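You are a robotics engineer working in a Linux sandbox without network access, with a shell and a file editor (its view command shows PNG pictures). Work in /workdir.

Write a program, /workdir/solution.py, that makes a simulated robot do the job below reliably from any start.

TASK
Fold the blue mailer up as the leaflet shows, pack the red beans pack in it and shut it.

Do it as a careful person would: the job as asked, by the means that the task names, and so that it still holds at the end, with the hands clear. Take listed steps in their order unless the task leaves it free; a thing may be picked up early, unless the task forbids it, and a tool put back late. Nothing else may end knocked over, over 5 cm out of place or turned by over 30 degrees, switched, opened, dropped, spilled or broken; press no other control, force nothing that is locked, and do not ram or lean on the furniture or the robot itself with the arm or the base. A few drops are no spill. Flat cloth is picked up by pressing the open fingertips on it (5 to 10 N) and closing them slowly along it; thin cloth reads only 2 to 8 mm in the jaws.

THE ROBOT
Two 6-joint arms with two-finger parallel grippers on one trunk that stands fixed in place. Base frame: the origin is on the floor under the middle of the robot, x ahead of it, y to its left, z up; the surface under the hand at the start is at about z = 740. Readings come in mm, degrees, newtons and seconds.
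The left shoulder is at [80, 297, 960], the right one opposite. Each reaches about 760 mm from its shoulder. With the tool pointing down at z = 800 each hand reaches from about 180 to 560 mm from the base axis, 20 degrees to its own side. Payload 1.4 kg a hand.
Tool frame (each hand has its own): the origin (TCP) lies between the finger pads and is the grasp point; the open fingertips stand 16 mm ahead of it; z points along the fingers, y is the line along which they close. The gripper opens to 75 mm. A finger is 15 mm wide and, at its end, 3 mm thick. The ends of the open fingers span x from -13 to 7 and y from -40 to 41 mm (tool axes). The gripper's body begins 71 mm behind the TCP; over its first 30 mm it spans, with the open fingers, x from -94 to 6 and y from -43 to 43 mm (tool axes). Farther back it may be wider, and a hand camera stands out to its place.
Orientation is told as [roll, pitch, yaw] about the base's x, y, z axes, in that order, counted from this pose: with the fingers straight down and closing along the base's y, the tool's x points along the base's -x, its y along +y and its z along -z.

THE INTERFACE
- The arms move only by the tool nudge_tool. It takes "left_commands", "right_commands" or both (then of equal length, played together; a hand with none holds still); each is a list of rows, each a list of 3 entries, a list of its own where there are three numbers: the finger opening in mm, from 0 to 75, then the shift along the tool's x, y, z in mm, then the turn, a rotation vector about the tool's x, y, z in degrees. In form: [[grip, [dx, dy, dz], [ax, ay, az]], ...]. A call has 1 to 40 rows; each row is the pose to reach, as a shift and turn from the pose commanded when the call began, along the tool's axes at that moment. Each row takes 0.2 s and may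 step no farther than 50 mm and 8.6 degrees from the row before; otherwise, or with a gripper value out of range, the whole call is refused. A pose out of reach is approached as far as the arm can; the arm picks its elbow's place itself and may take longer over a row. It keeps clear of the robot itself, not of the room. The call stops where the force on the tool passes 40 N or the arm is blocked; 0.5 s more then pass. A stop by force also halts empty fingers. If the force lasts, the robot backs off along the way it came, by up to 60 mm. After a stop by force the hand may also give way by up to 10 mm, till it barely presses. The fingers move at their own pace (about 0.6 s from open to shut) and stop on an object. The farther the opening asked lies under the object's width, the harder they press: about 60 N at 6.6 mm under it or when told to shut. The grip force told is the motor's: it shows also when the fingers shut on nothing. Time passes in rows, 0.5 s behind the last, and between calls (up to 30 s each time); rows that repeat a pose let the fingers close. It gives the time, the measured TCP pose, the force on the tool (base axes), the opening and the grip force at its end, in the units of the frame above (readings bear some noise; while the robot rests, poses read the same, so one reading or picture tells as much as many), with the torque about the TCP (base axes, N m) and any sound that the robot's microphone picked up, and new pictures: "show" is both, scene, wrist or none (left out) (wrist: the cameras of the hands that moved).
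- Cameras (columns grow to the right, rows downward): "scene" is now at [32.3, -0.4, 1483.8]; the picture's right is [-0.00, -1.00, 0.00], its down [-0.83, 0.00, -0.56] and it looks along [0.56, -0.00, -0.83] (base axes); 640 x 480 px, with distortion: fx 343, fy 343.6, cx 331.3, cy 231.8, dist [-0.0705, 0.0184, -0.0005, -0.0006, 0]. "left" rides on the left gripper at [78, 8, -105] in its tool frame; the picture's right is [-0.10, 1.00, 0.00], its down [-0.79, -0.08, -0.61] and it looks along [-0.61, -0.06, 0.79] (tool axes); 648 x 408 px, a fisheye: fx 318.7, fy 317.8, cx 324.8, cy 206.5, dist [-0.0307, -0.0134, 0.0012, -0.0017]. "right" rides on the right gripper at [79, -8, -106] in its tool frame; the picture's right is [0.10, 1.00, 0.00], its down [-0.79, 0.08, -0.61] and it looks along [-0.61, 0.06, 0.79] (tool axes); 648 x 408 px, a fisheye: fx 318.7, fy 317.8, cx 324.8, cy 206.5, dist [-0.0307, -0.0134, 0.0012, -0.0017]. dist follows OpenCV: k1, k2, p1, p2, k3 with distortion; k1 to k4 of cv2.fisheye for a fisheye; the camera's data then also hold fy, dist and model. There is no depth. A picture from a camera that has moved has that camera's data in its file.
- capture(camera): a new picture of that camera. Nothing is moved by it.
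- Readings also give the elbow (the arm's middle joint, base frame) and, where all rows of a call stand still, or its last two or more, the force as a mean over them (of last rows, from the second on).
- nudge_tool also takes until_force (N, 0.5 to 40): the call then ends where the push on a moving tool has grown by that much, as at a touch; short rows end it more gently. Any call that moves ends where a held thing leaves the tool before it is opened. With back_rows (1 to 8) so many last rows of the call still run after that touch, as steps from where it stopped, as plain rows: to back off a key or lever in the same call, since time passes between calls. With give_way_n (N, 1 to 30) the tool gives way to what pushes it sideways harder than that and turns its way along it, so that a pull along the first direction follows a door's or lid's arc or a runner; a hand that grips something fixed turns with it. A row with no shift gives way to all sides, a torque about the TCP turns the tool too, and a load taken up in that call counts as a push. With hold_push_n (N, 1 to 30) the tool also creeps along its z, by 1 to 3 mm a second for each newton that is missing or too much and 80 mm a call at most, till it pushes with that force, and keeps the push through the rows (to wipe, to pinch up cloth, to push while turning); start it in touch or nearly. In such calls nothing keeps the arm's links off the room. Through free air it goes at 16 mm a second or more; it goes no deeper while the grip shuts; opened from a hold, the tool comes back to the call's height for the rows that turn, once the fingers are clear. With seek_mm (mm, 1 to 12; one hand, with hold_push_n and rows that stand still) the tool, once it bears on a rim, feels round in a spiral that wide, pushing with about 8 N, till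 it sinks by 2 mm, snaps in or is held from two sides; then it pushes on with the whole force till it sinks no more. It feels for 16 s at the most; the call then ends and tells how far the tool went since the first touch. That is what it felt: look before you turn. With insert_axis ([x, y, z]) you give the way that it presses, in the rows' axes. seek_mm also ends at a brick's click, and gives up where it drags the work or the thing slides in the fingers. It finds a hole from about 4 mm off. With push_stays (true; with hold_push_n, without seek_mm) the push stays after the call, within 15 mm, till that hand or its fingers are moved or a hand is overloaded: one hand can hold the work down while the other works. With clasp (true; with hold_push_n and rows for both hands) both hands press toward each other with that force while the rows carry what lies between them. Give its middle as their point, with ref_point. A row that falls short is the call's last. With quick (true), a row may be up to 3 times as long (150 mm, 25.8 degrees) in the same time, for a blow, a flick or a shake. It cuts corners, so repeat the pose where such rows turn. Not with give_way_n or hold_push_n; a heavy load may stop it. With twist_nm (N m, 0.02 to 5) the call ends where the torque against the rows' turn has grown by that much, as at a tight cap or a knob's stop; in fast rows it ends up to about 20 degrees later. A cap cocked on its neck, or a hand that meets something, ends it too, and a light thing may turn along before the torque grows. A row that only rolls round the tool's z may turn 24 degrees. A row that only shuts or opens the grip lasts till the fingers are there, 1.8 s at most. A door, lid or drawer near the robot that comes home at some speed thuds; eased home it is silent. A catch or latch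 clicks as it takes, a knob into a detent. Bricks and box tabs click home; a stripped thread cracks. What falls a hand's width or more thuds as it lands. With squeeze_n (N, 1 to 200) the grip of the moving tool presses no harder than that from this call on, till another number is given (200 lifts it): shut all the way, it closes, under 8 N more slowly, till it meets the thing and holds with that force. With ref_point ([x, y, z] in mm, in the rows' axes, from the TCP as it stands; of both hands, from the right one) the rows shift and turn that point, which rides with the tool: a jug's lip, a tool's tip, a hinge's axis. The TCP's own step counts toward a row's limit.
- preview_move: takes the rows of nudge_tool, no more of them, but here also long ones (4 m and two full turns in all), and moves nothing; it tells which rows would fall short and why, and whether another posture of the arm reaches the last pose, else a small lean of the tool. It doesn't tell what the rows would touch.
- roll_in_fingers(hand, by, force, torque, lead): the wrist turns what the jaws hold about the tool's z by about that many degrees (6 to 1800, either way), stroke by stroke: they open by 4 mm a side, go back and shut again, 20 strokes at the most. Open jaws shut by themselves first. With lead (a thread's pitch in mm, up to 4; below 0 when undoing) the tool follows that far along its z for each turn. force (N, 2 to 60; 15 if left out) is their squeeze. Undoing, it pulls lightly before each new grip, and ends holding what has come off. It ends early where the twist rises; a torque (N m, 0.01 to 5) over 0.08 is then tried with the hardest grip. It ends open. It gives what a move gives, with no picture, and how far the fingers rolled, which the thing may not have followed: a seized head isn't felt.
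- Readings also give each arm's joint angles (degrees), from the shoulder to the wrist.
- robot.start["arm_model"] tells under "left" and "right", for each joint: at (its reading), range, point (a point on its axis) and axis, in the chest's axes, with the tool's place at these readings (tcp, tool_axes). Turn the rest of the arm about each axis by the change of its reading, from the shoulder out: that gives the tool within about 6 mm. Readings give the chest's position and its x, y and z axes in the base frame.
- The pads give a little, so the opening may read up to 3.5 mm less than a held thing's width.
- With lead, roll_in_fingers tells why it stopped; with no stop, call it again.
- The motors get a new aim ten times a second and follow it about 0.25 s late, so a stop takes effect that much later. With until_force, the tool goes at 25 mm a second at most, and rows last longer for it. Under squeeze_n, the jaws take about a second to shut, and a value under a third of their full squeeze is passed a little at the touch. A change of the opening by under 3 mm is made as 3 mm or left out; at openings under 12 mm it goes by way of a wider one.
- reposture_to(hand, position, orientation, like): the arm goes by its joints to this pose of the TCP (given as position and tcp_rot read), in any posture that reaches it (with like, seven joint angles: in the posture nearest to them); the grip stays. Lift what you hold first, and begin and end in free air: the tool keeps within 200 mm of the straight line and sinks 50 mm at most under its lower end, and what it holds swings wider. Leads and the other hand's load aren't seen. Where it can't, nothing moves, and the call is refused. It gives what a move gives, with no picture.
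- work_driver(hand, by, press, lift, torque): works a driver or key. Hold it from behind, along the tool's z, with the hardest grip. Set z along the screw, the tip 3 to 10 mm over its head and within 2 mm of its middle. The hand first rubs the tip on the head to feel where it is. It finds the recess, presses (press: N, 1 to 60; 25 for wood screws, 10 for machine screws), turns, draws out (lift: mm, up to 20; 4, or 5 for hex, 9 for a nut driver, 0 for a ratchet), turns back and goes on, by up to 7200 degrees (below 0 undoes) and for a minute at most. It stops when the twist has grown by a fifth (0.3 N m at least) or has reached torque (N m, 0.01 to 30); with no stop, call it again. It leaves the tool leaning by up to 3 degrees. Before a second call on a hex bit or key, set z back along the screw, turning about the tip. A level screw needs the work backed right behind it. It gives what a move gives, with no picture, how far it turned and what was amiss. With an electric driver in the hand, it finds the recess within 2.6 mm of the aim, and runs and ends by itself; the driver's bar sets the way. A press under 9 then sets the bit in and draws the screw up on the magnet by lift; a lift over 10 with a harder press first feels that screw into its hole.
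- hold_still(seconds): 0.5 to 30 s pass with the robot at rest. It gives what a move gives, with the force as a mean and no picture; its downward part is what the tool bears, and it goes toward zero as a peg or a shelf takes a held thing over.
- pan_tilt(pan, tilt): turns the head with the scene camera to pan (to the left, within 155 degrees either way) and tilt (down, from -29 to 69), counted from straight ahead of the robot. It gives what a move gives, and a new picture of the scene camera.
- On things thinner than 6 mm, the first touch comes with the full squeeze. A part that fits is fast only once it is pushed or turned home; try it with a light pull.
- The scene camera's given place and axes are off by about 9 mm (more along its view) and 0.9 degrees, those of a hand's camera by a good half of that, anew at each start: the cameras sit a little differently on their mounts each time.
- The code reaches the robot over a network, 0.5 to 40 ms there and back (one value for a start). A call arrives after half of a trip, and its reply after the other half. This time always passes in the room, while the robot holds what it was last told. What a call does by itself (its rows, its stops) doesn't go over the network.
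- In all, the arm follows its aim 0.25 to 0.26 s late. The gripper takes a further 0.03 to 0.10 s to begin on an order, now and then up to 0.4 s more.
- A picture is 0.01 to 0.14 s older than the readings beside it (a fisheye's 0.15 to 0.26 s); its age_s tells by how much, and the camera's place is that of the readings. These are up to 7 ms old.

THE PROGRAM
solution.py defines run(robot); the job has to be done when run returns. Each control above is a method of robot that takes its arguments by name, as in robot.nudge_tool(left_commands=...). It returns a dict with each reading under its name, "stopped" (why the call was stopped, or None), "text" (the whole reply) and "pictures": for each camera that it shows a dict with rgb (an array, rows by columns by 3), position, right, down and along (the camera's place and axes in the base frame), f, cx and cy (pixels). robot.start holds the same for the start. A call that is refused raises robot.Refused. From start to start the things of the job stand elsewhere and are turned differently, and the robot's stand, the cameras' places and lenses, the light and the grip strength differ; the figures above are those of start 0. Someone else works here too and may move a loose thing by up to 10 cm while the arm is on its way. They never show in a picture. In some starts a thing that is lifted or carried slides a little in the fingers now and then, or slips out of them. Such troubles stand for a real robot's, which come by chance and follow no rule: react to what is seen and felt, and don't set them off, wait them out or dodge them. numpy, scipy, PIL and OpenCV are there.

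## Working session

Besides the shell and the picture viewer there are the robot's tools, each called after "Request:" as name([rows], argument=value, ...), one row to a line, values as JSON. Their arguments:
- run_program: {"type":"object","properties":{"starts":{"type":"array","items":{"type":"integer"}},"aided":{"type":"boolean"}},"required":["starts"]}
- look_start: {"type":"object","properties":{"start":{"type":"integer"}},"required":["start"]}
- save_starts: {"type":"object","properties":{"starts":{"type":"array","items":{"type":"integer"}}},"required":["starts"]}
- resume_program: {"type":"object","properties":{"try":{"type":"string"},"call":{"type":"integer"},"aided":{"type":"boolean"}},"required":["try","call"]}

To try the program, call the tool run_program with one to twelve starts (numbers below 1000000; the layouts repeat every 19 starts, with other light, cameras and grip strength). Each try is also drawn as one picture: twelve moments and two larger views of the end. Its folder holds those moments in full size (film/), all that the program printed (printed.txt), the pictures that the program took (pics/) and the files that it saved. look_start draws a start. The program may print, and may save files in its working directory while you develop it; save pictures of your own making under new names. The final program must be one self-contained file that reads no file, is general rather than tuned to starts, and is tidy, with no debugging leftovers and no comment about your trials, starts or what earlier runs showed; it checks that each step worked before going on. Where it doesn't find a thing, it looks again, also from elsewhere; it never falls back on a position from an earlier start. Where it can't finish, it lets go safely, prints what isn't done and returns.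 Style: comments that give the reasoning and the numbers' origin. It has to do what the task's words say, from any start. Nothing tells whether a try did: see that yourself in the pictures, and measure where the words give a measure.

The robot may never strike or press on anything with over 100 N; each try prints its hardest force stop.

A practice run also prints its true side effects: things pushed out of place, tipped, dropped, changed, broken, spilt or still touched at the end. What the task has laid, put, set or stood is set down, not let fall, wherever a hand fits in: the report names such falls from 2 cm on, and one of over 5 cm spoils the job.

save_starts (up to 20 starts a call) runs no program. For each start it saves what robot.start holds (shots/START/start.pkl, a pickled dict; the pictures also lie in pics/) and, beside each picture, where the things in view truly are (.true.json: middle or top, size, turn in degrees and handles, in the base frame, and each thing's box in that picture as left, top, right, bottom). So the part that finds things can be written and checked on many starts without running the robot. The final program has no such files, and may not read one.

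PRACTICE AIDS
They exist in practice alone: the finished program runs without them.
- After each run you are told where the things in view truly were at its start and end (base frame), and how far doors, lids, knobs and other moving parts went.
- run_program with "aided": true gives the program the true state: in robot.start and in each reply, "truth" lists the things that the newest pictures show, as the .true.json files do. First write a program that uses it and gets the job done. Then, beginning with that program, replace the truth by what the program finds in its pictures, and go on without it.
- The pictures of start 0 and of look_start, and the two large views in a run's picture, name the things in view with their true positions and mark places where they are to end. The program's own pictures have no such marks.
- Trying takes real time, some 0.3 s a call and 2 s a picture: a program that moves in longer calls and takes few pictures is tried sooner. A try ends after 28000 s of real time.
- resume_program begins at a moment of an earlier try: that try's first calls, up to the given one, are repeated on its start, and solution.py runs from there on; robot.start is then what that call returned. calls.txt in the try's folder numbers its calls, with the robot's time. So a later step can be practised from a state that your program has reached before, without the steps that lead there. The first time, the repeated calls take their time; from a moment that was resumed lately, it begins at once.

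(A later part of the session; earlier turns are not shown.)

```bash
cd /workdir/dev && cat src/p6_walls.py src/p8_lid.py
```

```text
# --------------------------------------------------------------------------------------------- the front and back walls
# A crease first resists with about 2 N m a metre, breaks at 15 to 20 degrees and then springs back to about 0.6 of
# the angle that it was held at. So every fold that is to stand upright is first bent to about 150 degrees and held.

FRONT, BACK = -1, 1


def by_wall(side, angle, up, y, out):
    """A point by the front or back wall at an angle: up along it from its crease, and out from it."""
    c, s = cs(angle)
    return np.array([side * (WALL_X + up * c + out * s), y, MID + up * s - out * c])


def wall_force(side, angle, newtons):
    c, s = cs(angle)
    return newtons * np.array([-side * s, 0, c])


def on_flap(x, crease, angle, reach, z=.5):
    """A point of a side flap that is turned by an angle about a crease at (y, z) = (crease, z)."""
    c, s = cs(angle)
    return np.array([x, crease + reach * c, z + reach * s])


def flap_force(angle, along, across):
    """A force on such a flap: along it toward the crease, and across it in the way that it turns."""
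    c, s = cs(angle)
    return np.array([0, -along * c - across * s, across * c - along * s])


def slant(angle):
    """The direction that leans outward from upright by an angle."""
    return np.array([0, *cs(angle)[::-1]])


def pinch(job, hand, squeeze):
    """Shut the fingers on a panel, and make sure that it is between them."""
    width = job.arms.jaws(hand, 0, squeeze)
    if not 1 < width < CARD + 3:
        raise Trouble('the fingers missed the card')


def settle(job, hand, most):
    """Push harder or less till the fingertips are at their waypoint."""
    for _ in range(4):
        pose, opening, force = job.arms.way(hand)
        lag = job.arms.lag(hand) @ unit(force)
        if abs(lag) < 1.5:
            return
        job.move({hand: [(pose, opening, unit(force) * np.clip(np.linalg.norm(force) + .4 * lag, .3, most))]}, rest=1)


def follow(job, hand, ways, most=20):
    """Go from waypoint to waypoint, and aim beyond them by as much as the fingertips stay behind, up to a limit."""
    beyond = np.zeros(3)
    for pose, opening, force in ways:
        for _ in range(3):
            job.move({hand: [(T(p=beyond) @ pose, opening, force)]}, step=20, rest=1)
            lag = job.arms.lag(hand) - beyond
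            beyond += .7 * lag
            beyond /= max(np.linalg.norm(beyond) / most, 1)
            if np.linalg.norm(lag) < 4:
                break


def curl(job, hand):
    """Break the last crease of a flat side flap. One fingertip presses against the cut edge and takes it up by
    friction, while the other bears on the card by that crease; else the one 7 mm behind it may yield instead.
    The tips lean so that their lower corners lead, or they would ride over the edge."""
    def way(angle, tilt, force=NO_FORCE, out=0, z=.5):
        return job.at(hand, (0, END_Y + out, z), 8, (7, tilt), 56, 1, force, about_crease('+y', INNER_Y - 1, angle))

    holder = OTHER[hand]
    job.move({holder: job.hold(holder, (0, 85, 5), 0, (0, 30), newtons=25, above=70),
              hand: [way(0, 11, out=8, z=90), way(0, 11, out=8, z=30)]})
    job.move({hand: [way(0, 11, out=7, z=8), way(0, 11, (0, 0, -1), 6)]
              + [way(0, 11, force) for force in ((0, -1, -3), (0, -6, -5), (0, -8, -3))]}, step=8)
    job.move({hand: [way(a, 2, flap_force(a, 8, -3)) for a in (0, 4, 8, 14, 20, 27, 34, 40)]}, step=8, rest=4)
    job.move({hand: [way(32, 5, flap_force(32, 5, -1)), way(22, 10, out=3), way(15, 15, out=12), way(5, 15, out=14, z=70)]})


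def tilt_floor(job):
    """No finger gets under the front wall as it lies. So stand the end of the left flap up as a handle, and turn the
    floor up by it while the back wall is held down; the crease then keeps the front edge off the table."""
    def pusher(angle):
        lean = lerp(angle, (50, 90), (15, 0))
        p = on_flap(0, 164 + angle / 64, angle, 64.5, MID) - lerp(angle, (25, 90), (15, 26)) * slant(lean)
        return job.at('left', p, 0, (lerp(angle, (25, 90), (4, -18)), lean), lerp(angle, (60, 90), (40, 24)), 1,
                      flap_force(angle, lerp(angle, (25, 50, 90), (1.5, 2.5, 0)), lerp(angle, (25, 50), (0, 1.5))))

    def handle(angle, effort=1.):
        force = effort * min(angle / 15, 1) * tilted(angle)[:3, :3] @ (1, 0, 2)
        return job.at('left', (0, 164, 40), 0, (-18, 0), force=force, on=tilted(angle))

    job.move({'left': [job.at('left', (0, 240, z), 0, (4, 15), 40, 1) for z in (90, 30)],
              'right': job.hold('right', (72, 25, 5), 70, (10, 35), newtons=25, above=60)})
    job.move({'left': [job.at('left', (0, 233, 7), 0, (4, 15), 40, 1), *map(pusher, range(20, 91, 7)),
                       opened(handle(0), 24)]})
    pinch(job, 'left', 35)
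    job.move({'left': [handle(a) for a in (5, 10, 15, 22, 29, 35)]}, rest=3)
    job.move({'left': [handle(25, .5), handle(17, 0)]})
    job.arms.jaws('left', 50)
    job.move({'left': [raised(job.arms.way('left'), 45)]})


def on_front(job, floor, angle, opening=0, down=0, up=34, y=33, hand='left'):
    """A hand's fingers about the front wall, with the floor tilted by an angle."""
    panel = panel_frames({'floor': floor, 'front': angle})['front']
    return job.at(hand, NO_FORCE, 90, (0, 38), opening, force=(0, 0, -down),
                  on=panel @ T(ry(-90), (-WALL_X - up, y, MID)))


def fold_front(job):
    """Get a finger under the lifted front edge, raise it till the wall can be pinched, and fold it over while the
    floor is laid down again."""
    def under_edge(angle, along=0, across=0, out=0):
        (c, s), lean, length = cs(angle), lerp(angle, (10, 22, 65), (-1, -9, -25)), WALL_X + 116.7
        p = (WALL_X - (length + out) * c, 33, .5 + length * s) - lerp(angle, (15, 65), (15, 28)) * ry(lean)[:, 2]
        return job.at('left', NO_FORCE, 90, (0, lerp(angle, (0, 55), (5, 38))), lerp(angle, (22, 51), (72, 40)), -1,
                      (along * c + across * s, 0, across * c - along * s), T(ry(lean), p))

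    job.move({'left': [job.at('left', (-70, 150, 135), 45, (-5, 10), 72), raised(under_edge(10, out=10), 85),
                       under_edge(10, out=10)]})
    job.move({'left': [under_edge(a, lerp(a, (12, 22, 40, 65), (0, 3.5, 2, 0)), lerp(a, (15, 30), (0, 2)))
                       for a in (10, 16, 22, 30, 37, 44, 51, 58, 65)]})
    job.move({'left': [on_front(job, 65, 0)]}, squeeze_n=45)
    pinch(job, 'left', 45)
    job.move({'right': job.lift_off('right', 70) + job.home('right')})
    # It is drawn back meanwhile, so that the lid rises clear of whatever stands behind it.
    job.move({'left': [(T(p=(-15, 0, 0)) @ pose, 0, force) for pose, _, force in
                       (on_front(job, floor, angle, 0, min(angle / 10, 3)) for floor, angle in
                        ((62, 3), (58, 10), (50, 22), (40, 35), (30, 50), (20, 65), (12, 77), (7, 83), (4, 86),
                         (2, 88), (0, 90)))]})
    job.move({'left': [on_front(job, 0, angle, 0, 6) for angle in (100, 110, 120, 130)]})
    job.move({'left': [on_front(job, 0, angle, 0, 6) for angle in (115, 100, 87, 75)]})


def back_pusher(job, angle, effort=1.):
    """The right hand behind the lid. It slides toward the wall as that goes over, or the lid's crease would yield."""
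    p = by_wall(BACK, angle, lerp(angle, (95, 125, 145), (190, 130, 84)), 55, lerp(angle, (40, 90, 130), (20, 10, 4)))
    return job.at('right', p, 0, (lerp(angle, (60, 120), (-25, 0)), lerp(angle, (80, 130), (62, 45))),
                  force=wall_force(BACK, angle, effort * lerp(angle, (22, 35, 100, 130, 150), (0, 1.2, 1.2, 2, 3.5))))


def front_pusher(job, angle, effort=1.):
    return job.at('right', by_wall(FRONT, angle, 50, 45, lerp(angle, (60, 90, 150), (9, 4, 2.5))), 90,
                  (lerp(angle, (55, 90), (-6, -14)), 12),
                  force=wall_force(FRONT, angle, effort * lerp(angle, (65, 95, 135, 150), (0, 3, 3.5, 5.5))))


def behind_lid(job, angle):
    """The right hand goes under the lid, which stands off the table by this angle while the floor is held down."""
    def way(y, lean, z=0):
        p = by_wall(BACK, angle, lerp(angle, (22, 60), (180, 190)), y, lerp(angle, (10, 22), (17, 30))) + (0, 0, z)
        return job.at('right', p, 0, (lerp(angle, (60, 120), (-25, 0)), lean))

    job.move({'right': [way(195, 50, lerp(angle, (22, 60), (70, 0))), way(115, 62), way(55, 62),
                        back_pusher(job, angle + 2)]})


def release_front(job):
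    job.move({'left': [on_front(job, 0, 75)]})
    job.arms.jaws('left', 36)
    job.move({'left': [on_front(job, 0, 75, 36, up=90), job.at('left', (-30, 130, 100), 45, (0, 30), 10)]})


def hold_flap(job):
    job.move({'left': job.hold('left', (15, 152, 5), 0, (0, 30), newtons=25, above=70)})


def overbend_back(job):
    job.move({'right': [back_pusher(job, angle) for angle in (*range(25, 136, 10), 143, 150)
                        if angle > job.fold['back']]})
    settle(job, 'right', 8)
    job.arms.wait(11)  # the crease creeps for about so long
    job.move({'right': [back_pusher(job, angle, lerp(angle, (90, 150), (0, 1))) for angle in range(140, 69, -11)]
              + [job.at('right', (110, 170, 190), 0, (-20, 55)), job.at('right', (-20, 215, 170), 45, (-10, 25))]})


def overbend_front(job):
    job.move({'right': [job.at('right', (-85, 110, 120), 90, (-6, 12)), raised(front_pusher(job, 55), 45),
                        front_pusher(job, 55)]})
    job.move({'right': [front_pusher(job, angle) for angle in (68, 80, 92, 104, 116, 128, 138, 148)]})
    settle(job, 'right', 10)
    job.arms.wait(11)
    job.move({'right': [front_pusher(job, angle, lerp(angle, (90, 150), (0, 1))) for angle in range(135, 69, -13)]
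              + [raised(front_pusher(job, 70, 0), 45), job.at('right', (-70, 130, 130), 70, (-14, 12))]})


def shift(job, target):
    """Draw the mailer to a place by its front wall. The fingers stay above the pack, if that is in."""
    def way(opening=0, down=0, up=44):
        return on_front(job, job.fold['floor'], job.fold['front'], opening, down, up, 20, hand)

    hand = 'right' if place_of(job.frame)[2] > 12 else 'left'  # the other one would lean toward the robot's beam
    job.move({hand: [way(32, up=100), way(32)], OTHER[hand]: job.aside(OTHER[hand])})
    pinch(job, hand, 35)
    job.frame = target
    follow(job, hand, [way(down=1)] * 2, 12)
    job.move({hand: [way(down=1)]})
    job.arms.jaws(hand, 32)
    job.move({hand: [way(32, up=100)]})


# ------------------------------------------------------------------------------------------------------------- the lid

def lid_frames(lid, tuck=0):
    frames = panel_frames({'back': 90, 'lid': lid, 'tuck': tuck})
    return frames['lid'], frames['tuck']


def lid_angle(job):
    """How far the lid leans in from upright."""
    return job.fold['back'] + job.fold['lid'] - 90


def on_lid(job, hand, lid, opening=0, out=0, down=0, lean=50):
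    """The fingers about the lid, reaching in over its upper edge."""
    return job.at(hand, (WALL_X + MID, 44, 150) + out * slant(lean), 90, (0, lean), opening, 0, (0, 0, -down),
                  lid_frames(lid)[0] @ inv(lid_frames(0)[0]))


def hold_ridge(job, x=0):
    """The left hand presses on the left side wall, clear of the lid and its wing. The wall is only 10 mm thick, so
    the hand may slide off outside; it then tries farther in."""
    for y in (92, 89, 86):
        way = job.at('left', (x, y, 67), 0, (-15, 46))
        job.press_down('left', [job.at('left', (x, 170, 140), 10, (-15, 40)), raised(way, 35)] + [raised(way, 6)] * 3
                       + [way], 14)
        job.arms.wait(.5)
        if job.arms.lag('left')[2] < 15:
            return
        job.move({'left': [job.at('left', (x - 10, 120, 70), 0, (-15, 46))]})
    raise Trouble("the left hand doesn't find the side wall")


def open_lid(job):
    """Bend the lid back: with the pack in its jaws the hand is wider than the mailer."""
    def way(*details, **more):
        return on_lid(job, 'right', *details, lean=72, **more)  # nearly level, or the wrist couldn't follow

    hold_floor(job, 'left', 22)
    job.move({'right': [way(lid_angle(job), 40, out) for out in (125, 0)]})
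    pinch(job, 'right', 45)
    job.move({'right': [way(lid, down=2) for lid in (-10, -22, -34)]}, rest=5)
    job.move({'right': [way(-14)]})
    job.arms.jaws('right', 40)
    job.move({'right': [way(-14, 40, 125)]})


#            angle reach out  z   turn    lean   force
WING_PATH = [(-20, 38, 7, 112, -15, -2, 50, 0), (20, 38, 7, 112, -15, -12, 50, 4), (55, 40, 7, 114, -5, -27, 48, 2.6),
             (75, 42, 7, 116, 45, -33, 46, 2), (95, 42, 6, 118, 90, -24, 48, 1.8), (125, 40, 5, 118, 90, -21, 50, 1.8),
             (160, 40, 3, 118, 90, -23, 50, 1.8)]


def fold_wing(job, hand):
    """One hand holds the lid while the other takes a wing round and holds it bent."""
    def way(angle, effort=1.):
        reach, out, z, turn, *lean, newtons = path_at(WING_PATH, angle)
        p, inward = by_ear(BACK, angle, reach, out, z)
        return job.at(hand, p + (MID, WING_Y - EAR_Y, 0), turn, lean, force=effort * newtons * inward)

    holder = OTHER[hand]
    job.move({holder: [on_lid(job, holder, lid_angle(job), 40, out) for out in (110, 0)],
              hand: [job.at(hand, (70, 215, 150), 0, (-2, 45))]})
    pinch(job, holder, 45)
    job.move({holder: [on_lid(job, holder, lid_angle(job), down=4), on_lid(job, holder, 3, down=8)]})
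    job.move({hand: [way(a) for a in (-25, -5, 10, 25, 40, 55, 65, 75, 85, 95, 110, 125, 140, 152)]})
    job.arms.wait(5)
    job.move({hand: [way(135, .6), way(115, .3), way(95, 0), way(80, 0)]})
    job.move({holder: [on_lid(job, holder, 0)]})
    job.arms.jaws(holder, 40)
    job.move({holder: [on_lid(job, holder, 0, 40, 110), job.at(holder, (20, 200, 220), 60, (-10, 30), 40)],
              hand: [job.at(hand, (10, 180, 160), 70, (-10, 35)), job.at(hand, (20, 210, 200), 60, (-10, 30))]})


def fold_tuck(job):
    """Pinch the tuck flap and turn it down, taking the lid back a little so that the wrist can follow."""
    def way(lid, tuck, opening=0, down=0, up=27, y=30):
        return job.at('right', NO_FORCE, 90, (0, 48), opening, force=(0, 0, -down),
                      on=lid_frames(lid, tuck)[1] @ T(ry(90), (TUCK_X + up, y, MID)))

    lid, tuck = lid_angle(job), job.fold['tuck']
    hold_ridge(job)
    job.move({'right': [way(lid, tuck, 40, up=90, y=85), way(lid, tuck, 40)]})
    pinch(job, 'right', 50)
    job.move({'right': [way(*angles, down=3) for angles in
                        ((0, 0), (0, 12), (0, 25), (0, 45), (-6, 65), (-14, 82), (-22, 97))]})
    job.arms.wait(8)
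    job.move({'right': [way(-14, 82, down=3), way(-6, 65, down=1), way(0, 52)]})
    job.arms.jaws('right', 30)
    job.move({'right': [way(0, 52, 30, up=75, y=70)]})


def astride_lid(job, far, near, force=NO_FORCE):
    """The right hand's jaws with their tips at these points in the mailer's middle plane."""
    dx, _, dz = np.subtract(far, near)
    return job.at('right', NO_FORCE, 90, (0, lerp(far[0], (25, 60), (25, 45))), np.hypot(dx, dz), 0, force,
                  T(ry(np.degrees(np.arctan2(-dz, dx))), np.add(far, near) / 2))


def feel_lid(job):
    """With the right hand's fingertips on the lid and the tuck flap: the lid's angle, and how far from the crease
    between the two they bear on the flap and on the lid."""
    pose, width = inv(job.frame) @ job.arms.tips('right'), job.arms.opening('right')
    near, far = sorted(app(pose, [(0, k * width / 2, 0) for k in (-1, 1)]), key=lambda p: p[0])
    x, _, z = far - app(lid_frames(0)[0], (LID_X, 0, MID))
    lid = np.degrees(np.arctan2(-x, z))
    on_tuck = np.linalg.norm((near - app(lid_frames(lid)[0], (TUCK_X, 0, MID)))[::2])
    return lid, np.clip(on_tuck, 22, 38), np.clip(TUCK_X - LID_X - np.hypot(x, z), 18, 32)


def lower_lid(job):
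    """With one finger on the lid and one on the tuck flap, bend the flap past square and bring the lid down, so that
    the flap enters behind the front wall (it clears that from 105 degrees on)."""
    def corner(lid, tuck, on_tuck, on_top, push=0, behind=0, effort=1):
        top, flap = lid_frames(lid, tuck)
        force = effort * lerp(tuck, (55, 80), (0, 4)) * np.array([lerp(lid, (8, 18), (.3, 0)), 0, -1]) + push * top[:3, 2]
        return astride_lid(job, app(top, (TUCK_X - on_top, 0, -1 - behind)), app(flap, (TUCK_X + on_tuck, 0, -1)), force)

    start = max(lid_angle(job), 0)
    first = corner(lid_angle(job), job.fold['tuck'] - 8, 42, -32, behind=10, effort=0)
    hold_ridge(job, -30)
    job.move({'right': [job.at('right', (20, 120, 240), 85, (0, 40), 45), raised(first, 25), first]})
    follow(job, 'right', [corner(start + 4, 65, 42, -18, behind=10), corner(start + 7, 88, 40, 4, behind=10),
                          corner(start + 9, 108, 38, 20, behind=6), corner(start + 11, 117, 36, 25)], 12)
    push, (lid, *grip) = 1., feel_lid(job)
    for goal in (20, 28, 36, 47, 56, 63, 68):
        for _ in range(3):
            if lid < goal - 4:
                job.move({'right': [corner(goal, 117, *grip, push)]}, step=20, rest=1)
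                lid, *felt = feel_lid(job)
                push = np.clip(push + .2 * (goal - lid), -1, 6)  # a degree of lag takes about 0.3 N to make up
                grip = felt if goal <= 36 else grip  # later the mailer is free to slide, which would falsify it
        if goal == 36:
            job.withdraw('left')  # the wing is about to come down on it
            push = min(push, 1.5)
    if lid < 62:
        raise Trouble("the lid doesn't come down")


def shut_lid(job):
    """Bring the lid down, press it home and hold it till its crease has set."""
    def press(lid, newtons):
        far = app(lid_frames(lid)[0], (TUCK_X - 26, 0, -1))
        return astride_lid(job, far, far - 52 * ry(-lerp(lid, (68, 85), (18, 0)))[:, 0], (0, 0, -newtons))

    if lid_angle(job) < 62:
        lower_lid(job)
    else:  # the tuck flap is in already
        job.move({'right': [raised(press(68, 0), 50)]})
    job.move({'right': [press(68, 2)]}, rest=2)
    job.move({'right': [press(76, 3), press(84, 4), press(90, 5)]}, rest=1)
    job.move({'right': [press(91, 14)]}, rest=3)
    job.arms.wait(10)
    job.move({'right': [press(91, 0), raised(press(90, 0), 60)]})
```

```bash
cd /workdir/dev && cat src/p2b_fit.py src/p1_geometry.py; cat mk2.py x0.py x5.py sm.sh tr.sh ed.py
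```

```text
# ------------------------------------------------------------------------------------------- seeing the folded mailer
# A view is a shot with its camera's pose in the base frame. A fold gives the angle of each crease by its panel's name.

CREASES = list(PANELS)
LIMITS = {'floor': 40, 'lid': 92, 'outer': 92}  # these creases don't stay farther bent


def agreement(views, frame, fold):
    """How well the mailer in this state explains the pictures."""
    frames, total = stacked_frames(fold), 0.
    faces = folded(frames, FACE_PANEL, FACE_POINT)
    for shot, camera in views:
        camera = inv(frame) @ camera
        _, _, pixels, normals, outline = edge_points(shot, camera, frames, True)
        good, bad = shot.outline_marks(pixels[outline], normals[outline])
        cuts = shot.read(shot.near_line, pixels[~outline]) - .3 * shot.read(shot.card, pixels[~outline])
        missing = shot.read(shot.light, shot.project(app(inv(camera), faces)))
        total += .6 * (good - bad).sum() + cuts.sum() - .5 * missing.sum()
    return total


def search_place(view, frame, fold, span, turn):
    """The frame, up to span and turn away, at which the mailer's outline fits a picture of the head camera best."""
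    (shot, camera), frames = view, stacked_frames(fold)
    panels, points, _, normals, _ = edge_points(shot, inv(frame) @ camera, frames)
    points, normals = folded(frames, panels, points)[::3], normals[::3]
    steps = np.arange(-span, span + 1, 5.)
    shifts = np.stack(np.meshgrid(steps, steps, [0]), -1).reshape(-1, 1, 3)
    found = []
    for yaw in np.arange(-turn, turn + 1, 2.5):
        turned = frame @ T(rz(yaw))
        pixels = shot.project(app(inv(camera), app(turned, points) + shifts))
        good, bad = shot.outline_marks(pixels, normals @ rz(yaw)[:2, :2])
        score = (good - bad / 2).sum(1)
        found.append((score.max(), T(p=shifts[score.argmax(), 0]) @ turned))
    return max(found, key=lambda f: f[0])[1]


def telling_creases(fold):
    """The creases that pictures can tell. A side's narrow top isn't told from its inner wall, and once the side is
    locked it hides that wall and the ears."""
    hidden = [f'{hand} {part}' for hand in HANDS if fold[hand + ' top'] > 45 for part in ('inner', 'front ear', 'back ear')]
    return [name for name in CREASES if name not in hidden and not name.endswith('top')]


def refine(views, frame, fold, free):
    """Fit the mailer's place and the free creases to the nearest edges in the pictures. The cameras may give a little."""
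    count = 3 + len(free)
    sizes = np.concatenate([np.full(3, 30.), np.full(len(free), 6.)]
                           + [np.repeat((.7, .25) if shot.camera in HANDS else (1.5, .1), 3) for shot, _ in views])

    def state(x):
        placed = frame @ T(rz(x[2]), (x[0], x[1], 0))
        angles = {**fold, **{name: fold[name] + change for name, change in zip(free, x[3:])}}
        return placed, angles, [inv(placed) @ c @ exp6(v) for (_, c), v in zip(views, x[count:].reshape(-1, 6))]

    def misfit(step):
        _, angles, cameras = state(x + step)
        frames = stacked_frames(angles)
        return np.concatenate([((shot.project(app(inv(camera), folded(frames, panels, points))) - pixels) * normals).sum(1)
                               / shot.slack * 2 for camera, (shot, panels, points, pixels, normals) in zip(cameras, pairs)])

    x = np.zeros(len(sizes))
    for reach in (2., 1.5, 1., .75):
        _, angles, cameras = state(x)
        pairs = []
        for (shot, _), camera in zip(views, cameras):
            panels, points, pixels, normals, outline = edge_points(shot, camera, stacked_frames(angles), True)
            offsets, found = np.where(outline, *(search(pixels, normals, reach * shot.slack)
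                                                 for search in (shot.find_outline, shot.find_cut)))
            pairs.append((shot, *(a[found > 0] for a in (panels, points, pixels + offsets[:, None] * normals, normals))))
        for _ in range(2):
            x += robust_step(misfit, len(x), reach / 2, np.diag(4 / sizes ** 2), x)[0]
    return state(x)[:2]


def doubt(views, frame, fold):
    """The share of the mailer's outline that the pictures speak against."""
    good, bad = 0., 20.
    for shot, camera in views:
        _, _, pixels, normals, _ = edge_points(shot, inv(frame) @ camera, stacked_frames(fold))
        good, bad = np.add((good, bad), np.sum(shot.outline_marks(pixels, normals), 1))
    return bad / (good + bad)


def fit_mailer(views, frame, folds, loose):
    """The mailer's frame and fold, from the pictures and from folds that it may be in. Each of the loose creases is
    tried through its whole swing. The first view is the head camera's."""
    found = []
    for fold in folds:
        free = [name for name in telling_creases(fold) if name != 'floor' or name in loose]
        place = search_place(views[0], frame, fold, 110, 25)
        place, fold = refine(views, search_place(views[0], place, fold, 10, 5), fold, free)
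        for name in (name for name in loose if name in free):
            angles = fold[name] + np.arange(-140, 141, 4.)
            angles = angles[(angles > -30) & (angles <= LIMITS.get(name.split()[-1], 115))]
            # A small charge for each degree keeps a crease that is out of sight where it is supposed to be.
            fold[name] = max(angles, key=lambda a: agreement(views, place, {**fold, name: a}) - .1 * abs(a - fold[name]))
        place, fold = refine(views, place, fold, free)
        found.append((agreement(views, place, fold), place, fold))
    return max(found, key=lambda f: f[0])[1:]


"""Fold the blue mailer up from its flat blank, put the red pack in it and shut it.

Lengths are in mm, angles in degrees and forces in N. A pose is a 4 x 4 matrix. The mailer's frame has its origin on
the table under the middle of the floor, x toward the lid and z up. A hand's "own" coordinates are those of that frame
with y counted toward the hand's side, so that one description of a move serves either hand.
"""
import re
from contextlib import suppress
from functools import partial

import cv2
import numpy as np
from scipy.ndimage import map_coordinates
from scipy.optimize import least_squares
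from scipy.spatial.transform import Rotation


class Trouble(Exception):
    """A step didn't go as planned."""


# ------------------------------------------------------------------------------------------------------------ geometry

EYE = np.eye(4)
DOWN = np.diag([-1., 1., -1.])  # the tool's axes with the fingers straight down


def cs(a):
    return np.cos(np.radians(a)), np.sin(np.radians(a))


def rx(a):
    c, s = cs(a)
    return np.array([[1, 0, 0], [0, c, -s], [0, s, c]])


def ry(a):
    c, s = cs(a)
    return np.array([[c, 0, s], [0, 1, 0], [-s, 0, c]])


def rz(a):
    c, s = cs(a)
    return np.array([[c, -s, 0], [s, c, 0], [0, 0, 1]])


def T(R=EYE[:3, :3], p=(0, 0, 0)):
    M = EYE.copy()
    M[:3, :3], M[:3, 3] = R, p
    return M


def inv(M):
    return T(M[:3, :3].T, -M[:3, :3].T @ M[:3, 3])


def app(M, points):
    return np.asarray(points, float) @ M[:3, :3].T + M[:3, 3]


def unit(v):
    return v / (np.linalg.norm(v, axis=-1, keepdims=True) + 1e-9)


def exp6(v):
    """The pose with the shift v[:3] and the rotation vector v[3:]."""
    return T(Rotation.from_rotvec(v[3:], degrees=True).as_matrix(), v[:3])


def log6(M):
    return np.r_[M[:3, 3], Rotation.from_matrix(M[:3, :3]).as_rotvec(degrees=True)]


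def gap(A, B):
    """Distance and angle between two poses."""
    v = log6(inv(A) @ B)
    return np.array([np.linalg.norm(v[:3]), np.linalg.norm(v[3:])])


def between(A, B, share):
    return A @ exp6(share * log6(inv(A) @ B))


def lerp(x, xs, ys):
    return float(np.interp(x, xs, ys))


TABLE = 740.  # height of the table top


def lying(x, y, yaw):
    """The pose of a thing that lies on the table."""
    return T(rz(yaw), (x, y, TABLE))


def place_of(M):
    return np.array([M[0, 3], M[1, 3], np.degrees(np.arctan2(M[1, 0], M[0, 0]))])


# ---------------------------------------------------------------------------------------------------------- kinematics

HANDS = ('left', 'right')
OTHER = {'left': 'right', 'right': 'left'}
SIDE = {'left': 1., 'right': -1.}
# Link lengths and joint ranges, as the robot's arm model gives them. The elbow is kept from being straight (at 14).
SHOULDER = np.array([60., 300., 960.])
NECK, UPPER, FORE, CRANK, WRIST, HAND, OFFSET = 20., 264., 245., 60., 73.9, 166.4, 44.
LOWEST = np.array([-148., -88, 22, -88, 2, -118])
HIGHEST = np.array([173., 118, 175, 88, 178, 118])
TIP = np.array([.5, 0, 16.])  # the middle between the fingertips, in the tool's frame
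PALM = np.array([6, 0, -64.])  # the edge of the gripper's body between the fingers


def links(hand, q):
    """The frames of the six joints and of the tool."""
    s = SIDE[hand]
    steps = [T(rz(-s * q[0]), SHOULDER * (1, s, 1)), T(ry(q[1]), (NECK, 0, 0)), T(ry(q[2]), (0, 0, UPPER)),
             T(ry(q[3]), (-CRANK, 0, FORE)), T(rx(-s * (q[4] - 90)), (0, 0, WRIST)), T(rz(-s * q[5])),
             T(p=(OFFSET, 0, HAND))]
    for i in range(1, 7):
        steps[i] = steps[i - 1] @ steps[i]
    return steps


def fk(hand, q):
    return links(hand, q)[-1]


def ik(hand, tool):
    """The joint angles for a pose of the tool, with the elbow up; where the arm is too short, it is overstretched."""
    s = SIDE[hand]
    wrist = app(tool, (-OFFSET, 0, -HAND)) - SHOULDER * (1, s, 1)
    yaw = np.degrees(np.arctan2(wrist[1], wrist[0]))
    wrist, axes = rz(-yaw) @ wrist, rz(-yaw) @ tool[:3, :3]
    swing = s * np.degrees(np.arcsin(np.clip(axes[1, 2], -1, 1)))
    pitch = np.degrees(np.arctan2(axes[0, 2], axes[2, 2])) % 360
    u, v = wrist[0] - NECK - WRIST * cs(pitch)[1], wrist[2] - WRIST * cs(pitch)[0]
    fore = np.hypot(FORE, CRANK)
    cosine = (u * u + v * v - UPPER ** 2 - fore ** 2) / (2 * UPPER * fore)
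    bend = np.arccos(max(cosine, -1)) if cosine < 1 else -np.arccosh(cosine)
    q2 = np.degrees(np.arctan2(u, v) - np.arctan2(fore * np.sin(bend), UPPER + fore * cosine))
    q3 = np.degrees(bend + np.arctan2(CRANK, FORE))
    roll = (ry(pitch) @ rx(-s * swing)).T @ axes
    return np.array([-s * yaw, q2, q3, pitch - q2 - q3, 90 + swing,
                     -s * np.degrees(np.arctan2(roll[1, 0], roll[0, 0]))])


def torques(hand, q, point, force):
    """The joint torques (N m) that make a force at a point of the tool."""
    frames, s = links(hand, q), SIDE[hand]
    p = app(frames[-1], point)
    return np.array([sign * np.cross(M[:3, axis], p - M[:3, 3]) @ force / 1000
                     for M, axis, sign in zip(frames, (2, 1, 1, 1, 0, 2), (-s, 1, 1, 1, -s, -s))])


def tool_pose(reading, hand):
    turn = Rotation.from_euler('xyz', reading[hand + '_tcp_rot'], degrees=True).as_matrix()
    return T(turn @ DOWN, reading[hand + '_position'])


# ---------------------------------------------------------------------------------------------------------- the mailer

CARD = 2.8  # thickness; the creases turn about the card's middle plane
MID = CARD / 2
# Creases of the blank, measured in pictures from above.
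WALL_X, LID_X, TUCK_X = 54.1, 116.9, 221.
EAR_Y, WING_Y, OUTER_Y, TOP_Y, INNER_Y, END_Y = 94.8, 86.8, 98.2, 161.2, 168.1, 228.5


def blank_panels():
    """name: (parent, side of the parent that it hangs on, place of the crease, outline in the flat blank)"""
    def whole(half):
        return half + [(x, -y) for x, y in half[::-1]]

    ear = [(57.5, EAR_Y), (114.2, EAR_Y), (112.9, 119.7), (98.7, 144.4), (61.3, 144.4)]
    panels = {
        'floor': (None, None, None, whole([(-WALL_X, OUTER_Y), (WALL_X, OUTER_Y)])),
        'front': ('floor', '-x', -WALL_X,
                  whole([(-WALL_X, EAR_Y), (-116.7, EAR_Y), (-116.7, 11), (-113, 9.5), (-108, 5)])),
        'back': ('floor', '+x', WALL_X, whole([(WALL_X, EAR_Y), (LID_X, EAR_Y)])),
        'lid': ('back', '+x', LID_X, whole([(LID_X, WING_Y), (TUCK_X, WING_Y)])),
        'tuck': ('lid', '+x', TUCK_X, whole([(TUCK_X, 82), (258, 81.8), (267.5, 78.7), (274.2, 71.7), (277.5, 62)]))}
    for hand, s in SIDE.items():
        for name, parent, y, outline in (
                ('front ear', 'front', EAR_Y, [(-x, y) for x, y in ear]),
                ('back ear', 'back', EAR_Y, ear),
                ('wing', 'lid', WING_Y, [(119.5, WING_Y), (123.7, 101.8), (130.9, 113.2), (141.7, 124.5),
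                                         (163.5, 140.2), (195.5, 140.3), (214.6, WING_Y)]),
                ('outer', 'floor', OUTER_Y, [(-55, OUTER_Y), (-55, TOP_Y), (55, TOP_Y), (55, OUTER_Y)]),
                ('top', hand + ' outer', TOP_Y, [(-52, TOP_Y), (-51, INNER_Y), (51, INNER_Y), (52, TOP_Y)]),
                ('inner', hand + ' top', INNER_Y, [(-51, INNER_Y), (-47.9, END_Y), (47.9, END_Y), (51, INNER_Y)])):
            panels[hand + ' ' + name] = (parent, '+y' if s > 0 else '-y', s * y, [(a, s * b) for a, b in outline])
    return panels


PANELS = blank_panels()


def about_crease(side, where, angle):
    """A turn about a crease of the flat blank that raises the card on that side of it."""
    a = angle if side[0] == '+' else -angle
    R, p = (ry(-a), np.array([where, 0, MID])) if side[1] == 'x' else (rx(a), np.array([0, where, MID]))
    return T(R, p - R @ p)


def tilted(angle):
    """The floor's pose when it is turned up about the back wall's crease."""
    return about_crease('-x', WALL_X, angle)


def panel_frames(fold):
    """For each panel the pose that takes it from the flat blank to its place. fold gives the creases' angles by their
    panels' names; the floor's is its tilt, and the back wall's counts from the table."""
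    frames = {'floor': tilted(fold.get('floor', 0))}
    for name, (parent, side, where, _) in list(PANELS.items())[1:]:
        frames[name] = (EYE if name == 'back' else frames[parent]) @ about_crease(side, where, fold.get(name, 0))
    return frames


import sys, pickle, glob
# mk2.py exp.py [run call]
res = None
if len(sys.argv) > 2:
    L = pickle.load(open(glob.glob('/workdir/runs/%03d_start%s/log.pkl' % (int(sys.argv[2].split('_')[0]), sys.argv[2].split('_')[1]))[0], 'rb')); d = [x for x in L if x['n'] == int(sys.argv[3])][-1]
    res = pickle.dumps((d['n'], d['state']))
src = ''.join(open(f).read() for f in sorted(glob.glob('/workdir/dev/src/p[0-9]*.py')))
if sys.argv[1] != 'final': src += '_run = globals().get("run")\n' + open('/workdir/dev/hooks.py').read() + open('/workdir/dev/' + sys.argv[1]).read() + '\nRESUME = %r\n' % res
compile(src, 's', 'exec'); open('/workdir/solution.py', 'w').write(src)
def work(robot):
    job = Job(robot); TRUTH.update(job.fold); hand='right'; length=70.5
    def nose(angle, force, out=0, z=0):
        opening = max(lerp(angle, (2, 28), (40, 66)), lerp(z, (7, 45), (40, 68)))
        return job.at(hand, on_flap(-34, OUTER_Y, angle, length + out, z + .5), -8,
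                      (lerp(angle, (5, 30), (-9, -17)), lerp(angle, (5, 35), (16, 26))), opening, 1, force)
    def lift(angle): return flap_force(angle, 6, lerp(angle, (0, 18, 35), (0, 3.3, 2)))
    for w in [nose(0, NO_FORCE, 9, 7), nose(0, (0, 0, -1), 7, .9)] + [nose(0, force, 0, .9) for force in ((0, -1, -3), (0, -6, -4), (0, -6, -1))] + [nose(a, lift(a)) for a in (2, 5, 10, 15, 20, 27, 34)]:
        job.move({hand: [w]}, step=9, show='wrist')
#!/bin/sh
# sm.sh run : one line per start with mishaps, retries, and bad looks
for d in /workdir/runs/$(printf %03d $1)_start*; do echo "## ${d##*start} $(grep -v '^real' $d/printed.txt | tail -1 | cut -c1-90)"; python3 - $d <<'P'
import sys,re
step='prepare';n=0;last=''
for l in open(sys.argv[1]+'/trace.txt'):
    l=re.sub(' +',' ',l.strip())
    if l.startswith('=='): step=l[3:];n=0
    elif l.startswith('MISHAP'): print('  ',step,'|',last.split(' |')[0][:90],'|',l[7:110])
    elif l.startswith('LOOK'):
        n+=1; d=float(re.search(r'doubt (\S+)',l)[1]); off=re.search(r'off \[(.*?)\]',l); off=[abs(float(x)) for x in off[1].split()] if off else [0,0,0]
        bad=[m for m in re.findall(r'(\w+)=(-?\d+)\(true (-?\d+)\)',l) if abs(int(m[1])-int(m[2]))>(13 if m[0] in('li','ri','lt','rt') else 8)]
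        if d>.22 or max(off[:2])>4.5 or off[2]>2 or bad or n>(2 if 'walls' in step or 'left ears' in step else 1): print('  ',step,n,l[5:170])
    else: last=l
P
done
#!/bin/sh
# tr.sh run start from-pattern [to-pattern]
sed -n "/$3/,/${4:-NOTHING}/p" /workdir/runs/$(printf %03d $1)_start$2/trace.txt | grep -v "survey\|see_pack\|scan\|go_home\|^LOOK" | sed 's/<[a-z_]*//; s/ g0\.[0-9]//g; s/:[0-9]* / /; s/  */ /g; s/STOP stopped in//' | cut -c1-${W:-150}
def sub(path, a, b, n=1):
    path = '/workdir/dev/src/' + path if not path.startswith('/') else path
    s = open(path).read(); assert s.count(a) == n, (path, a, s.count(a)); open(path, 'w').write(s.replace(a, b))
P1,P2,P2B,P3,P4,P5,P6,P7,P8,P9='p1_geometry.py p2_vision.py p2b_fit.py p3_pack.py p4_arms.py p5_job.py p6_walls.py p7_sides.py p8_lid.py p9_steps.py'.split()
```

```bash
cd /workdir/dev && cat hooks.py; echo ---; cat x0.py | head; echo ---; cat cals.py; echo ---; cat chk2.py; echo ---; cat lags.py; nproc; free -g
```

```text
# ---- development only
import pickle, time, sys
np.set_printoptions(suppress=True, precision=1, linewidth=200)
LOG, SEEN, TRUTH, T0 = [], {}, {}, time.time()
def things(r): return {t['name'].replace('blue mailer ', ''): t for t in r.get('truth', [])}
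SHORT = {'front wall': 'front', 'back wall': 'back', 'lid': 'lid', 'tuck flap': 'tuck'}
for _h in HANDS: SHORT.update({_h + ' front ear': _h + ' front ear', _h + ' back ear': _h + ' back ear', _h + ' lid wing': _h + ' wing', _h + ' outer wall': _h + ' outer', _h + ' wall top': _h + ' top', _h + ' inner wall': _h + ' inner'})
def true_place(r):
    m = things(r).get('blue mailer')
    if m: SEEN['place'] = np.array([*m['centre'][:2], m['yaw'] + 90.])
    return SEEN.get('place')
def true_fold(r): return {SHORT[k]: v['now'] for k, v in things(r).items() if k in SHORT and 'now' in v}
def changes(r):
    m = things(r).get('blue mailer'); out = ''; true_place(r)
    if m and SEEN.get('M') != (m['centre'], m['yaw'], m['tilt']): SEEN['M'] = (m['centre'], m['yaw'], m['tilt']); out = 'M(%d %d %d)%d t%d ' % (*m['centre'], m['yaw'] + 90, m['tilt'])
    m = things(r).get('red beans pack')
    if m and SEEN.get('P') != (m['centre'], m['yaw'], m['tilt']): SEEN['P'] = (m['centre'], m['yaw'], m['tilt']); out += 'P(%d %d %d)%d t%d ' % (*m['centre'], m['yaw'], m['tilt'])
    for k, v in sorted(true_fold(r).items()):
        TRUTH[k] = v
        if abs(v - SEEN.get(k, 0)) > 1.4: SEEN[k] = v; out += '%s=%d ' % (''.join(w[0] for w in k.split()) if ' ' in k else k, round(v))
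    return out
OUT = open('trace.txt', 'w')
def say(*a): print(*a, file=OUT, flush=True)
_call = Arms.call
def _logged(self, name, **kw):
    r = _call(self, name, **kw); f = sys._getframe(1); tags = []
    while f and f.f_code.co_name not in ('run', 'work', 'fold_up', 'pack_beans', 'shut', 'achieve', 'attempt'):
        if f.f_code.co_name not in ('play', 'move', 'wait', 'capture', 'wrapped'): tags.append('%s:%d' % (f.f_code.co_name, f.f_lineno) if not tags else f.f_code.co_name)
        f = f.f_back
    n = len(LOG) + 1 + FIRST; job = JOB[0]; R = job.frame[:3, :3].T; v = lambda x: '(%s)' % ' '.join('%.0f' % a for a in x)
    hands = ' '.join('%s%s e%s F%s g%.1f' % (h[0], v((inv(job.frame) @ self.tips(h))[:3, 3] * (1, SIDE[h], 1)), v(-R @ self.lag(h) * (1, SIDE[h], 1)), v(R @ r[h + '_ft_force'] * (1, SIDE[h], 1)), r[h + '_opening']) for h in HANDS if h + '_commands' in kw)
    extra = ' '.join(l[:(90 if 'heard' in l else 300)] for l in r['text'].split('\n') if 'short by' in l or 'heard' in l) + (' STOP ' + r['stopped'][:90] if r['stopped'] else '')
    say(n, '%.0f' % r['clock'], '<'.join(tags[:2]), name[:4] if name != 'nudge_tool' else '', hands, '|', changes(r), extra)
    d = {k: x for k, x in r.items() if k not in ('text', 'arm_model', 'pictures')}
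    d.update(n=n, tag='<'.join(tags), moved=[h for h in HANDS if h + '_commands' in kw], pictures={c: {**p, 'rgb': cv2.imencode('.png', p['rgb'])[1]} for c, p in r['pictures'].items()}, state=state(job)); LOG.append(d)
    return r
Arms.call = _logged
def state(job):
    c = job.calibration; cp = lambda d: {k: np.array(x) for k, x in d.items()}
    return pickle.loads(pickle.dumps(dict(job={k: x for k, x in vars(job).items() if k not in ('calibration', 'arms', 'move')}, joints=cp(c.joints), shoulders=cp(c.shoulders), mounts=cp(c.mounts), places=[p.copy() for p in c.places], arm={h: {k: x for k, x in vars(a).items() if k != 'calibration'} for h, a in job.arms.arm.items()})))
JOB, FIRST = [], 0
_init = Job.__init__
def _made(self, robot):
    global FIRST
    _init(self, robot); JOB[:] = [self]
    if RESUME:
        FIRST, s = pickle.loads(RESUME); vars(self).update(s['job']); c = self.calibration; c.joints.update(s['joints']); c.shoulders.update(s['shoulders']); c.mounts.update(s['mounts']); c.places = s['places']
        for h in HANDS: a = self.arms.arm[h]; vars(a).update(s['arm'][h]); a.command = fk(h, a.bent(a.way) + FRICTION * a.direction)
Job.__init__ = _made
def run(robot):
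    try: (globals().get('work') or _run)(robot)
    except Trouble as e: print('TROUBLE', e); say('TROUBLE', e); JOB[0].arms.capture('scene')
    finally: pickle.dump(LOG, open('log.pkl', 'wb')); print('real %.0f' % (time.time() - T0))
ab = lambda k: ''.join(w[0] for w in k.split()) if ' ' in k else k
_doubt, _achieve, _prepare, _let_go, COUNT = doubt, achieve, prepare, let_go, [0]
def doubt(views, frame, fold):
    d = _doubt(views, frame, fold); job = JOB[0]; t = true_place(job.arms.reading); old = job.fold
    off = place_of(inv(getattr(job, 'D', EYE) @ lying(*t)) @ frame) if t is not None else ''
    say('LOOK', place_of(frame), 'off', off, 'doubt %.2f' % d, ' '.join('%s=%.0f' % (ab(k), v) + ('(true %.0f)' % TRUTH.get(k, 0) if TRUTH and abs(v - TRUTH.get(k, 0)) > 4 else '') for k, v in fold.items() if abs(v - old[k]) > 4 or TRUTH and abs(v - TRUTH.get(k, 0)) > 4))
    return d
def achieve(job, aim, *a):
    COUNT[0] += 1
    if COUNT[0] < getattr(job, 'stage', 0): return
    job.stage = COUNT[0]; say('==', aim); _achieve(job, aim, *a)
    if aim == globals().get('LAST'): raise Trouble('end of test')
def prepare(job):
    if RESUME: TRUTH.update(job.fold); job.fold = {**dict.fromkeys(CREASES, 0.), **job.fold}; return
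    _prepare(job); t = true_place(job.arms.reading); say('frame', place_of(job.frame), 'true', t, 'sightings', len(job.calibration.sightings))
    if t is not None: job.D = job.frame @ inv(lying(*t))
def let_go(job): say('MISHAP', sys.exc_info()[1]); _let_go(job)
---
---
# margins of every step under the calibrations met so far
exec(open('/workdir/dev/dry3.py').read())
ns['rec']=rec; _wr=Arm.within_reach; FIX={}
def wr(s,w):
    try: v=_wr(s,w); FIX[id(v)]=(v,gap(v[0],w[0])[1],s.margins(w))
    except Trouble: v=w; FIX[id(v)]=(v,99,s.margins(w))
    return v
Arm.within_reach=wr
if not os.path.exists('cals.pkl'):
    C={}
    for f in sorted(glob.glob('/workdir/runs/*/log.pkl'))[-60:]:
        L=pickle.load(open(f,'rb'))
        if L and 'state' in L[-1] and 'shoulders' in L[-1]['state'] and len(L[-1]['state']['places'])>2: s=L[-1]['state']; C[f.split('/')[-2].split('_')[1]]=(s['joints'],s['shoulders'])
    pickle.dump(C,open('cals.pkl','wb'))
C=pickle.load(open('cals.pkl','rb')); print(len(C))
F,B=(332,54,0),(379,55,0); H='; job.withdraw(*HANDS)'
S={'curl':(F,'curl(job,"right"); job.withdraw(*HANDS); curl(job,"left")',{}),
 'walls':(F,'tilt_floor(job); fold_front(job); behind_lid(job,22); release_front(job); job.withdraw("left"); hold_flap(job); overbend_back(job); overbend_front(job)',dict(back=22)),
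 'pack':(B,'load_pack(job)',{}),'open':(B,'open_lid(job)',dict(back=88)),'tuck':(B,'fold_tuck(job)',dict(back=88)),'shut':(B,'shut_lid(job)',dict(back=88,tuck=52))}
for h in HANDS:
    S['ears'+h[0]]=(B,'fold_ears(job,"%s")'%h,dict(back=70,front=70)); S['hook'+h[0]]=(B,'hook_flap(job,"%s")'%h,{'back':70,'front':70,'left inner':42}); S['side'+h[0]]=(B,'close_side(job,"%s")'%h,{}); S['wing'+h[0]]=(B,'fold_wing(job,"%s")'%h,dict(back=88,lid=-8))
_i=Calibration.__init__; rng=np.random.default_rng(0)
def which(x): _,t,m=FIX[id(x[2])]; return (-round(t,1),'q%d %.0f'%(m.argmin()+1,m.min()))
for k in sys.argv[1:] or S:
    pl,code,fold=S[k]; W={}; zone=np.array((11,20,7) if pl==F else (8,15,5) if k[:4] in 'ears hook side' else (24,25,10))
    for c,(J,Sh) in list(C.items())*2:
        def ini(self): _i(self); self.joints.update(J); self.shoulders.update(Sh)
        Calibration.__init__=ini
        if k=='pack': Arms.opening=lambda s,h:55; ns['find_pack']=lambda *a:(lying(510,-220,0),PACK); Arms.shots=lambda s:[None]; Calibration.camera=lambda s,x:None
        else: Arms.opening = lambda s, h: 2.3 if s.way(h)[1] == 0 else s.way(h)[1]
        g={}; off=zone*rng.choice([-.8,0,.8],3)
        for x in dry(pl+off,code+H,fold):
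            sep=iksep(x[3],x[2][1],*x[4]) if x[1]=='left' else iksep(*x[4],x[3],x[2][1]); g.setdefault(x[0]+x[1][0],[]).append((sep if sep[0]>-99 else (99,'',''),which(x)))
        for n,v in g.items(): A,B_=[a[0] for a in v],[a[1] for a in v]; W.setdefault(n,[]).append(((min(A),A.index(min(A)),tuple(off)),(min(B_),B_.index(min(B_)),tuple(off)),len(v)))
    for n,v in W.items():
        a=min(x[0] for x in v); j=min(x[1] for x in v); out=''
        if a[0][0]<15: out+=' sep %d med %d %s/%s @%d %s'%(a[0][0],np.median([x[0][0][0] for x in v]),*a[0][1:],a[1],np.array(a[2]))
        if j[0][0]<-1.5: out+=' turn %.1f med %.1f %s @%d %s'%(j[0][0],np.median([x[1][0][0] for x in v]),j[0][1],j[1],np.array(j[2]))
        if out: print(k,n,'n%d'%v[0][2],out)
---
exec(open('/workdir/dev/chk.py').read().split("ns['rec'] = rec")[0]); ns['rec'] = rec
# clearance of every part to lid/wing/tuck, with the lid leaning in
for k in sys.argv[1:]:
    pl, code, folds, ig = C[k]; folds=[{**folds[-1], 'back':88, 'lid':6}]; R=dry(pl, code + HOME, dict(back=88, lid=-4, tuck=0)); G={}
    for r in R: G.setdefault((r[0],r[1]),[]).append(r)
    print('--',k)
    for g,rs in G.items():
        worst={}
        for i,r in enumerate(rs):
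            for d,p,n in near(r[1],r[2],r[6],folds[0],14):
                if any(x in n for x in('wing','lid','tuck')): worst.setdefault((p.rstrip('+-'),n),{}).setdefault(i,d)
        for w,v in worst.items(): print('  ',g,len(rs),w,' '.join('%d:%d'%x for x in v.items()))
---
import re,glob,sys,collections,numpy as np
D=collections.defaultdict(list)
for run in sys.argv[1:]:
  for f in glob.glob('/workdir/runs/%s_start*/trace.txt'%run):
    for l in open(f):
        p=l.split()
        if not p[0].isdigit() or 'STOP' in l or 'short by' in l: continue
        m=re.findall(r'([lr])\([-\d ]+\) e\(([-\d ]+)\)',l)
        if len(m)==1 or (m and p[2].split(':')[0] not in('withdraw','look')):
            for h,e in m: D[re.sub(r':\d+','',p[2])].append((np.linalg.norm([float(x) for x in e.split()]),f.split('/')[-2][:3]+'_'+f.split('/')[-2][9:]+':'+p[0]))
for k,v in D.items():
    v.sort(); a=np.array([x[0] for x in v]); print('%-32s n%4d med %2.0f p95 %2.0f'%(k,len(a),np.median(a),np.percentile(a,95)),' '.join('%.0f(%s)'%x for x in v[-3:] if x[0]>14))
2
               total        used        free      shared  buff/cache   available
Mem:               3           0           3           0           0           3
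Swap:              0           0           0
```

```bash
cd /workdir/dev && W=190 ./tr.sh 82 203 "== lock the right" "== bend the lid" | head -50; echo; cat /workdir/runs/084_start203/trace.txt | cut -c1-170 | head -30; ls /workdir/runs/082_start203
```

```text
157 483   r(-35 159 13) e(-3 1 -0) F(0 -1 2) g40.0 | M(373 57 741)-2 t0 P(508 -224 758)0 t0 back=88 front=88 lbe=90 lfe=90 li=100 lo=90 lt=79 rbe=90 rfe=84 ri=87 rt=11  
158 484   r(-36 159 5) e(-4 2 -2) F(2 0 3) g40.0 |  
159 485   r(-36 158 5) e(-5 8 -2) F(-0 4 4) g40.3 |  
160 486   r(-35 147 6) e(-3 -3 -1) F(1 4 6) g40.3 |  
161 487   r(-34 147 6) e(-3 -3 -1) F(-1 6 2) g40.6 |  
162 487   r(-34 147 8) e(-2 -3 -1) F(-2 5 -2) g40.6 |  
163 489   r(-34 145 13) e(-3 -3 0) F(-1 5 -3) g44.1 | ro=5  
164 490   r(-34 142 22) e(-3 -3 1) F(3 4 -1) g48.4 | ro=10  
165 491   r(-34 138 30) e(-2 -4 2) F(3 4 -1) g53.9 | ro=15  
166 492   r(-34 134 39) e(-3 -3 3) F(2 5 1) g58.6 | ro=20  
167 493   r(-34 128 49) e(-3 -3 2) F(4 5 -0) g65.2 | ro=26  
168 494   r(-34 126 54) e(-3 -1 -1) F(3 3 -0) g65.2 | ro=31  
calls.txt
film
film.png
pics
printed.txt
solution.pysed: can't read /workdir/runs/082_start203/trace.txt: No such file or directory
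```

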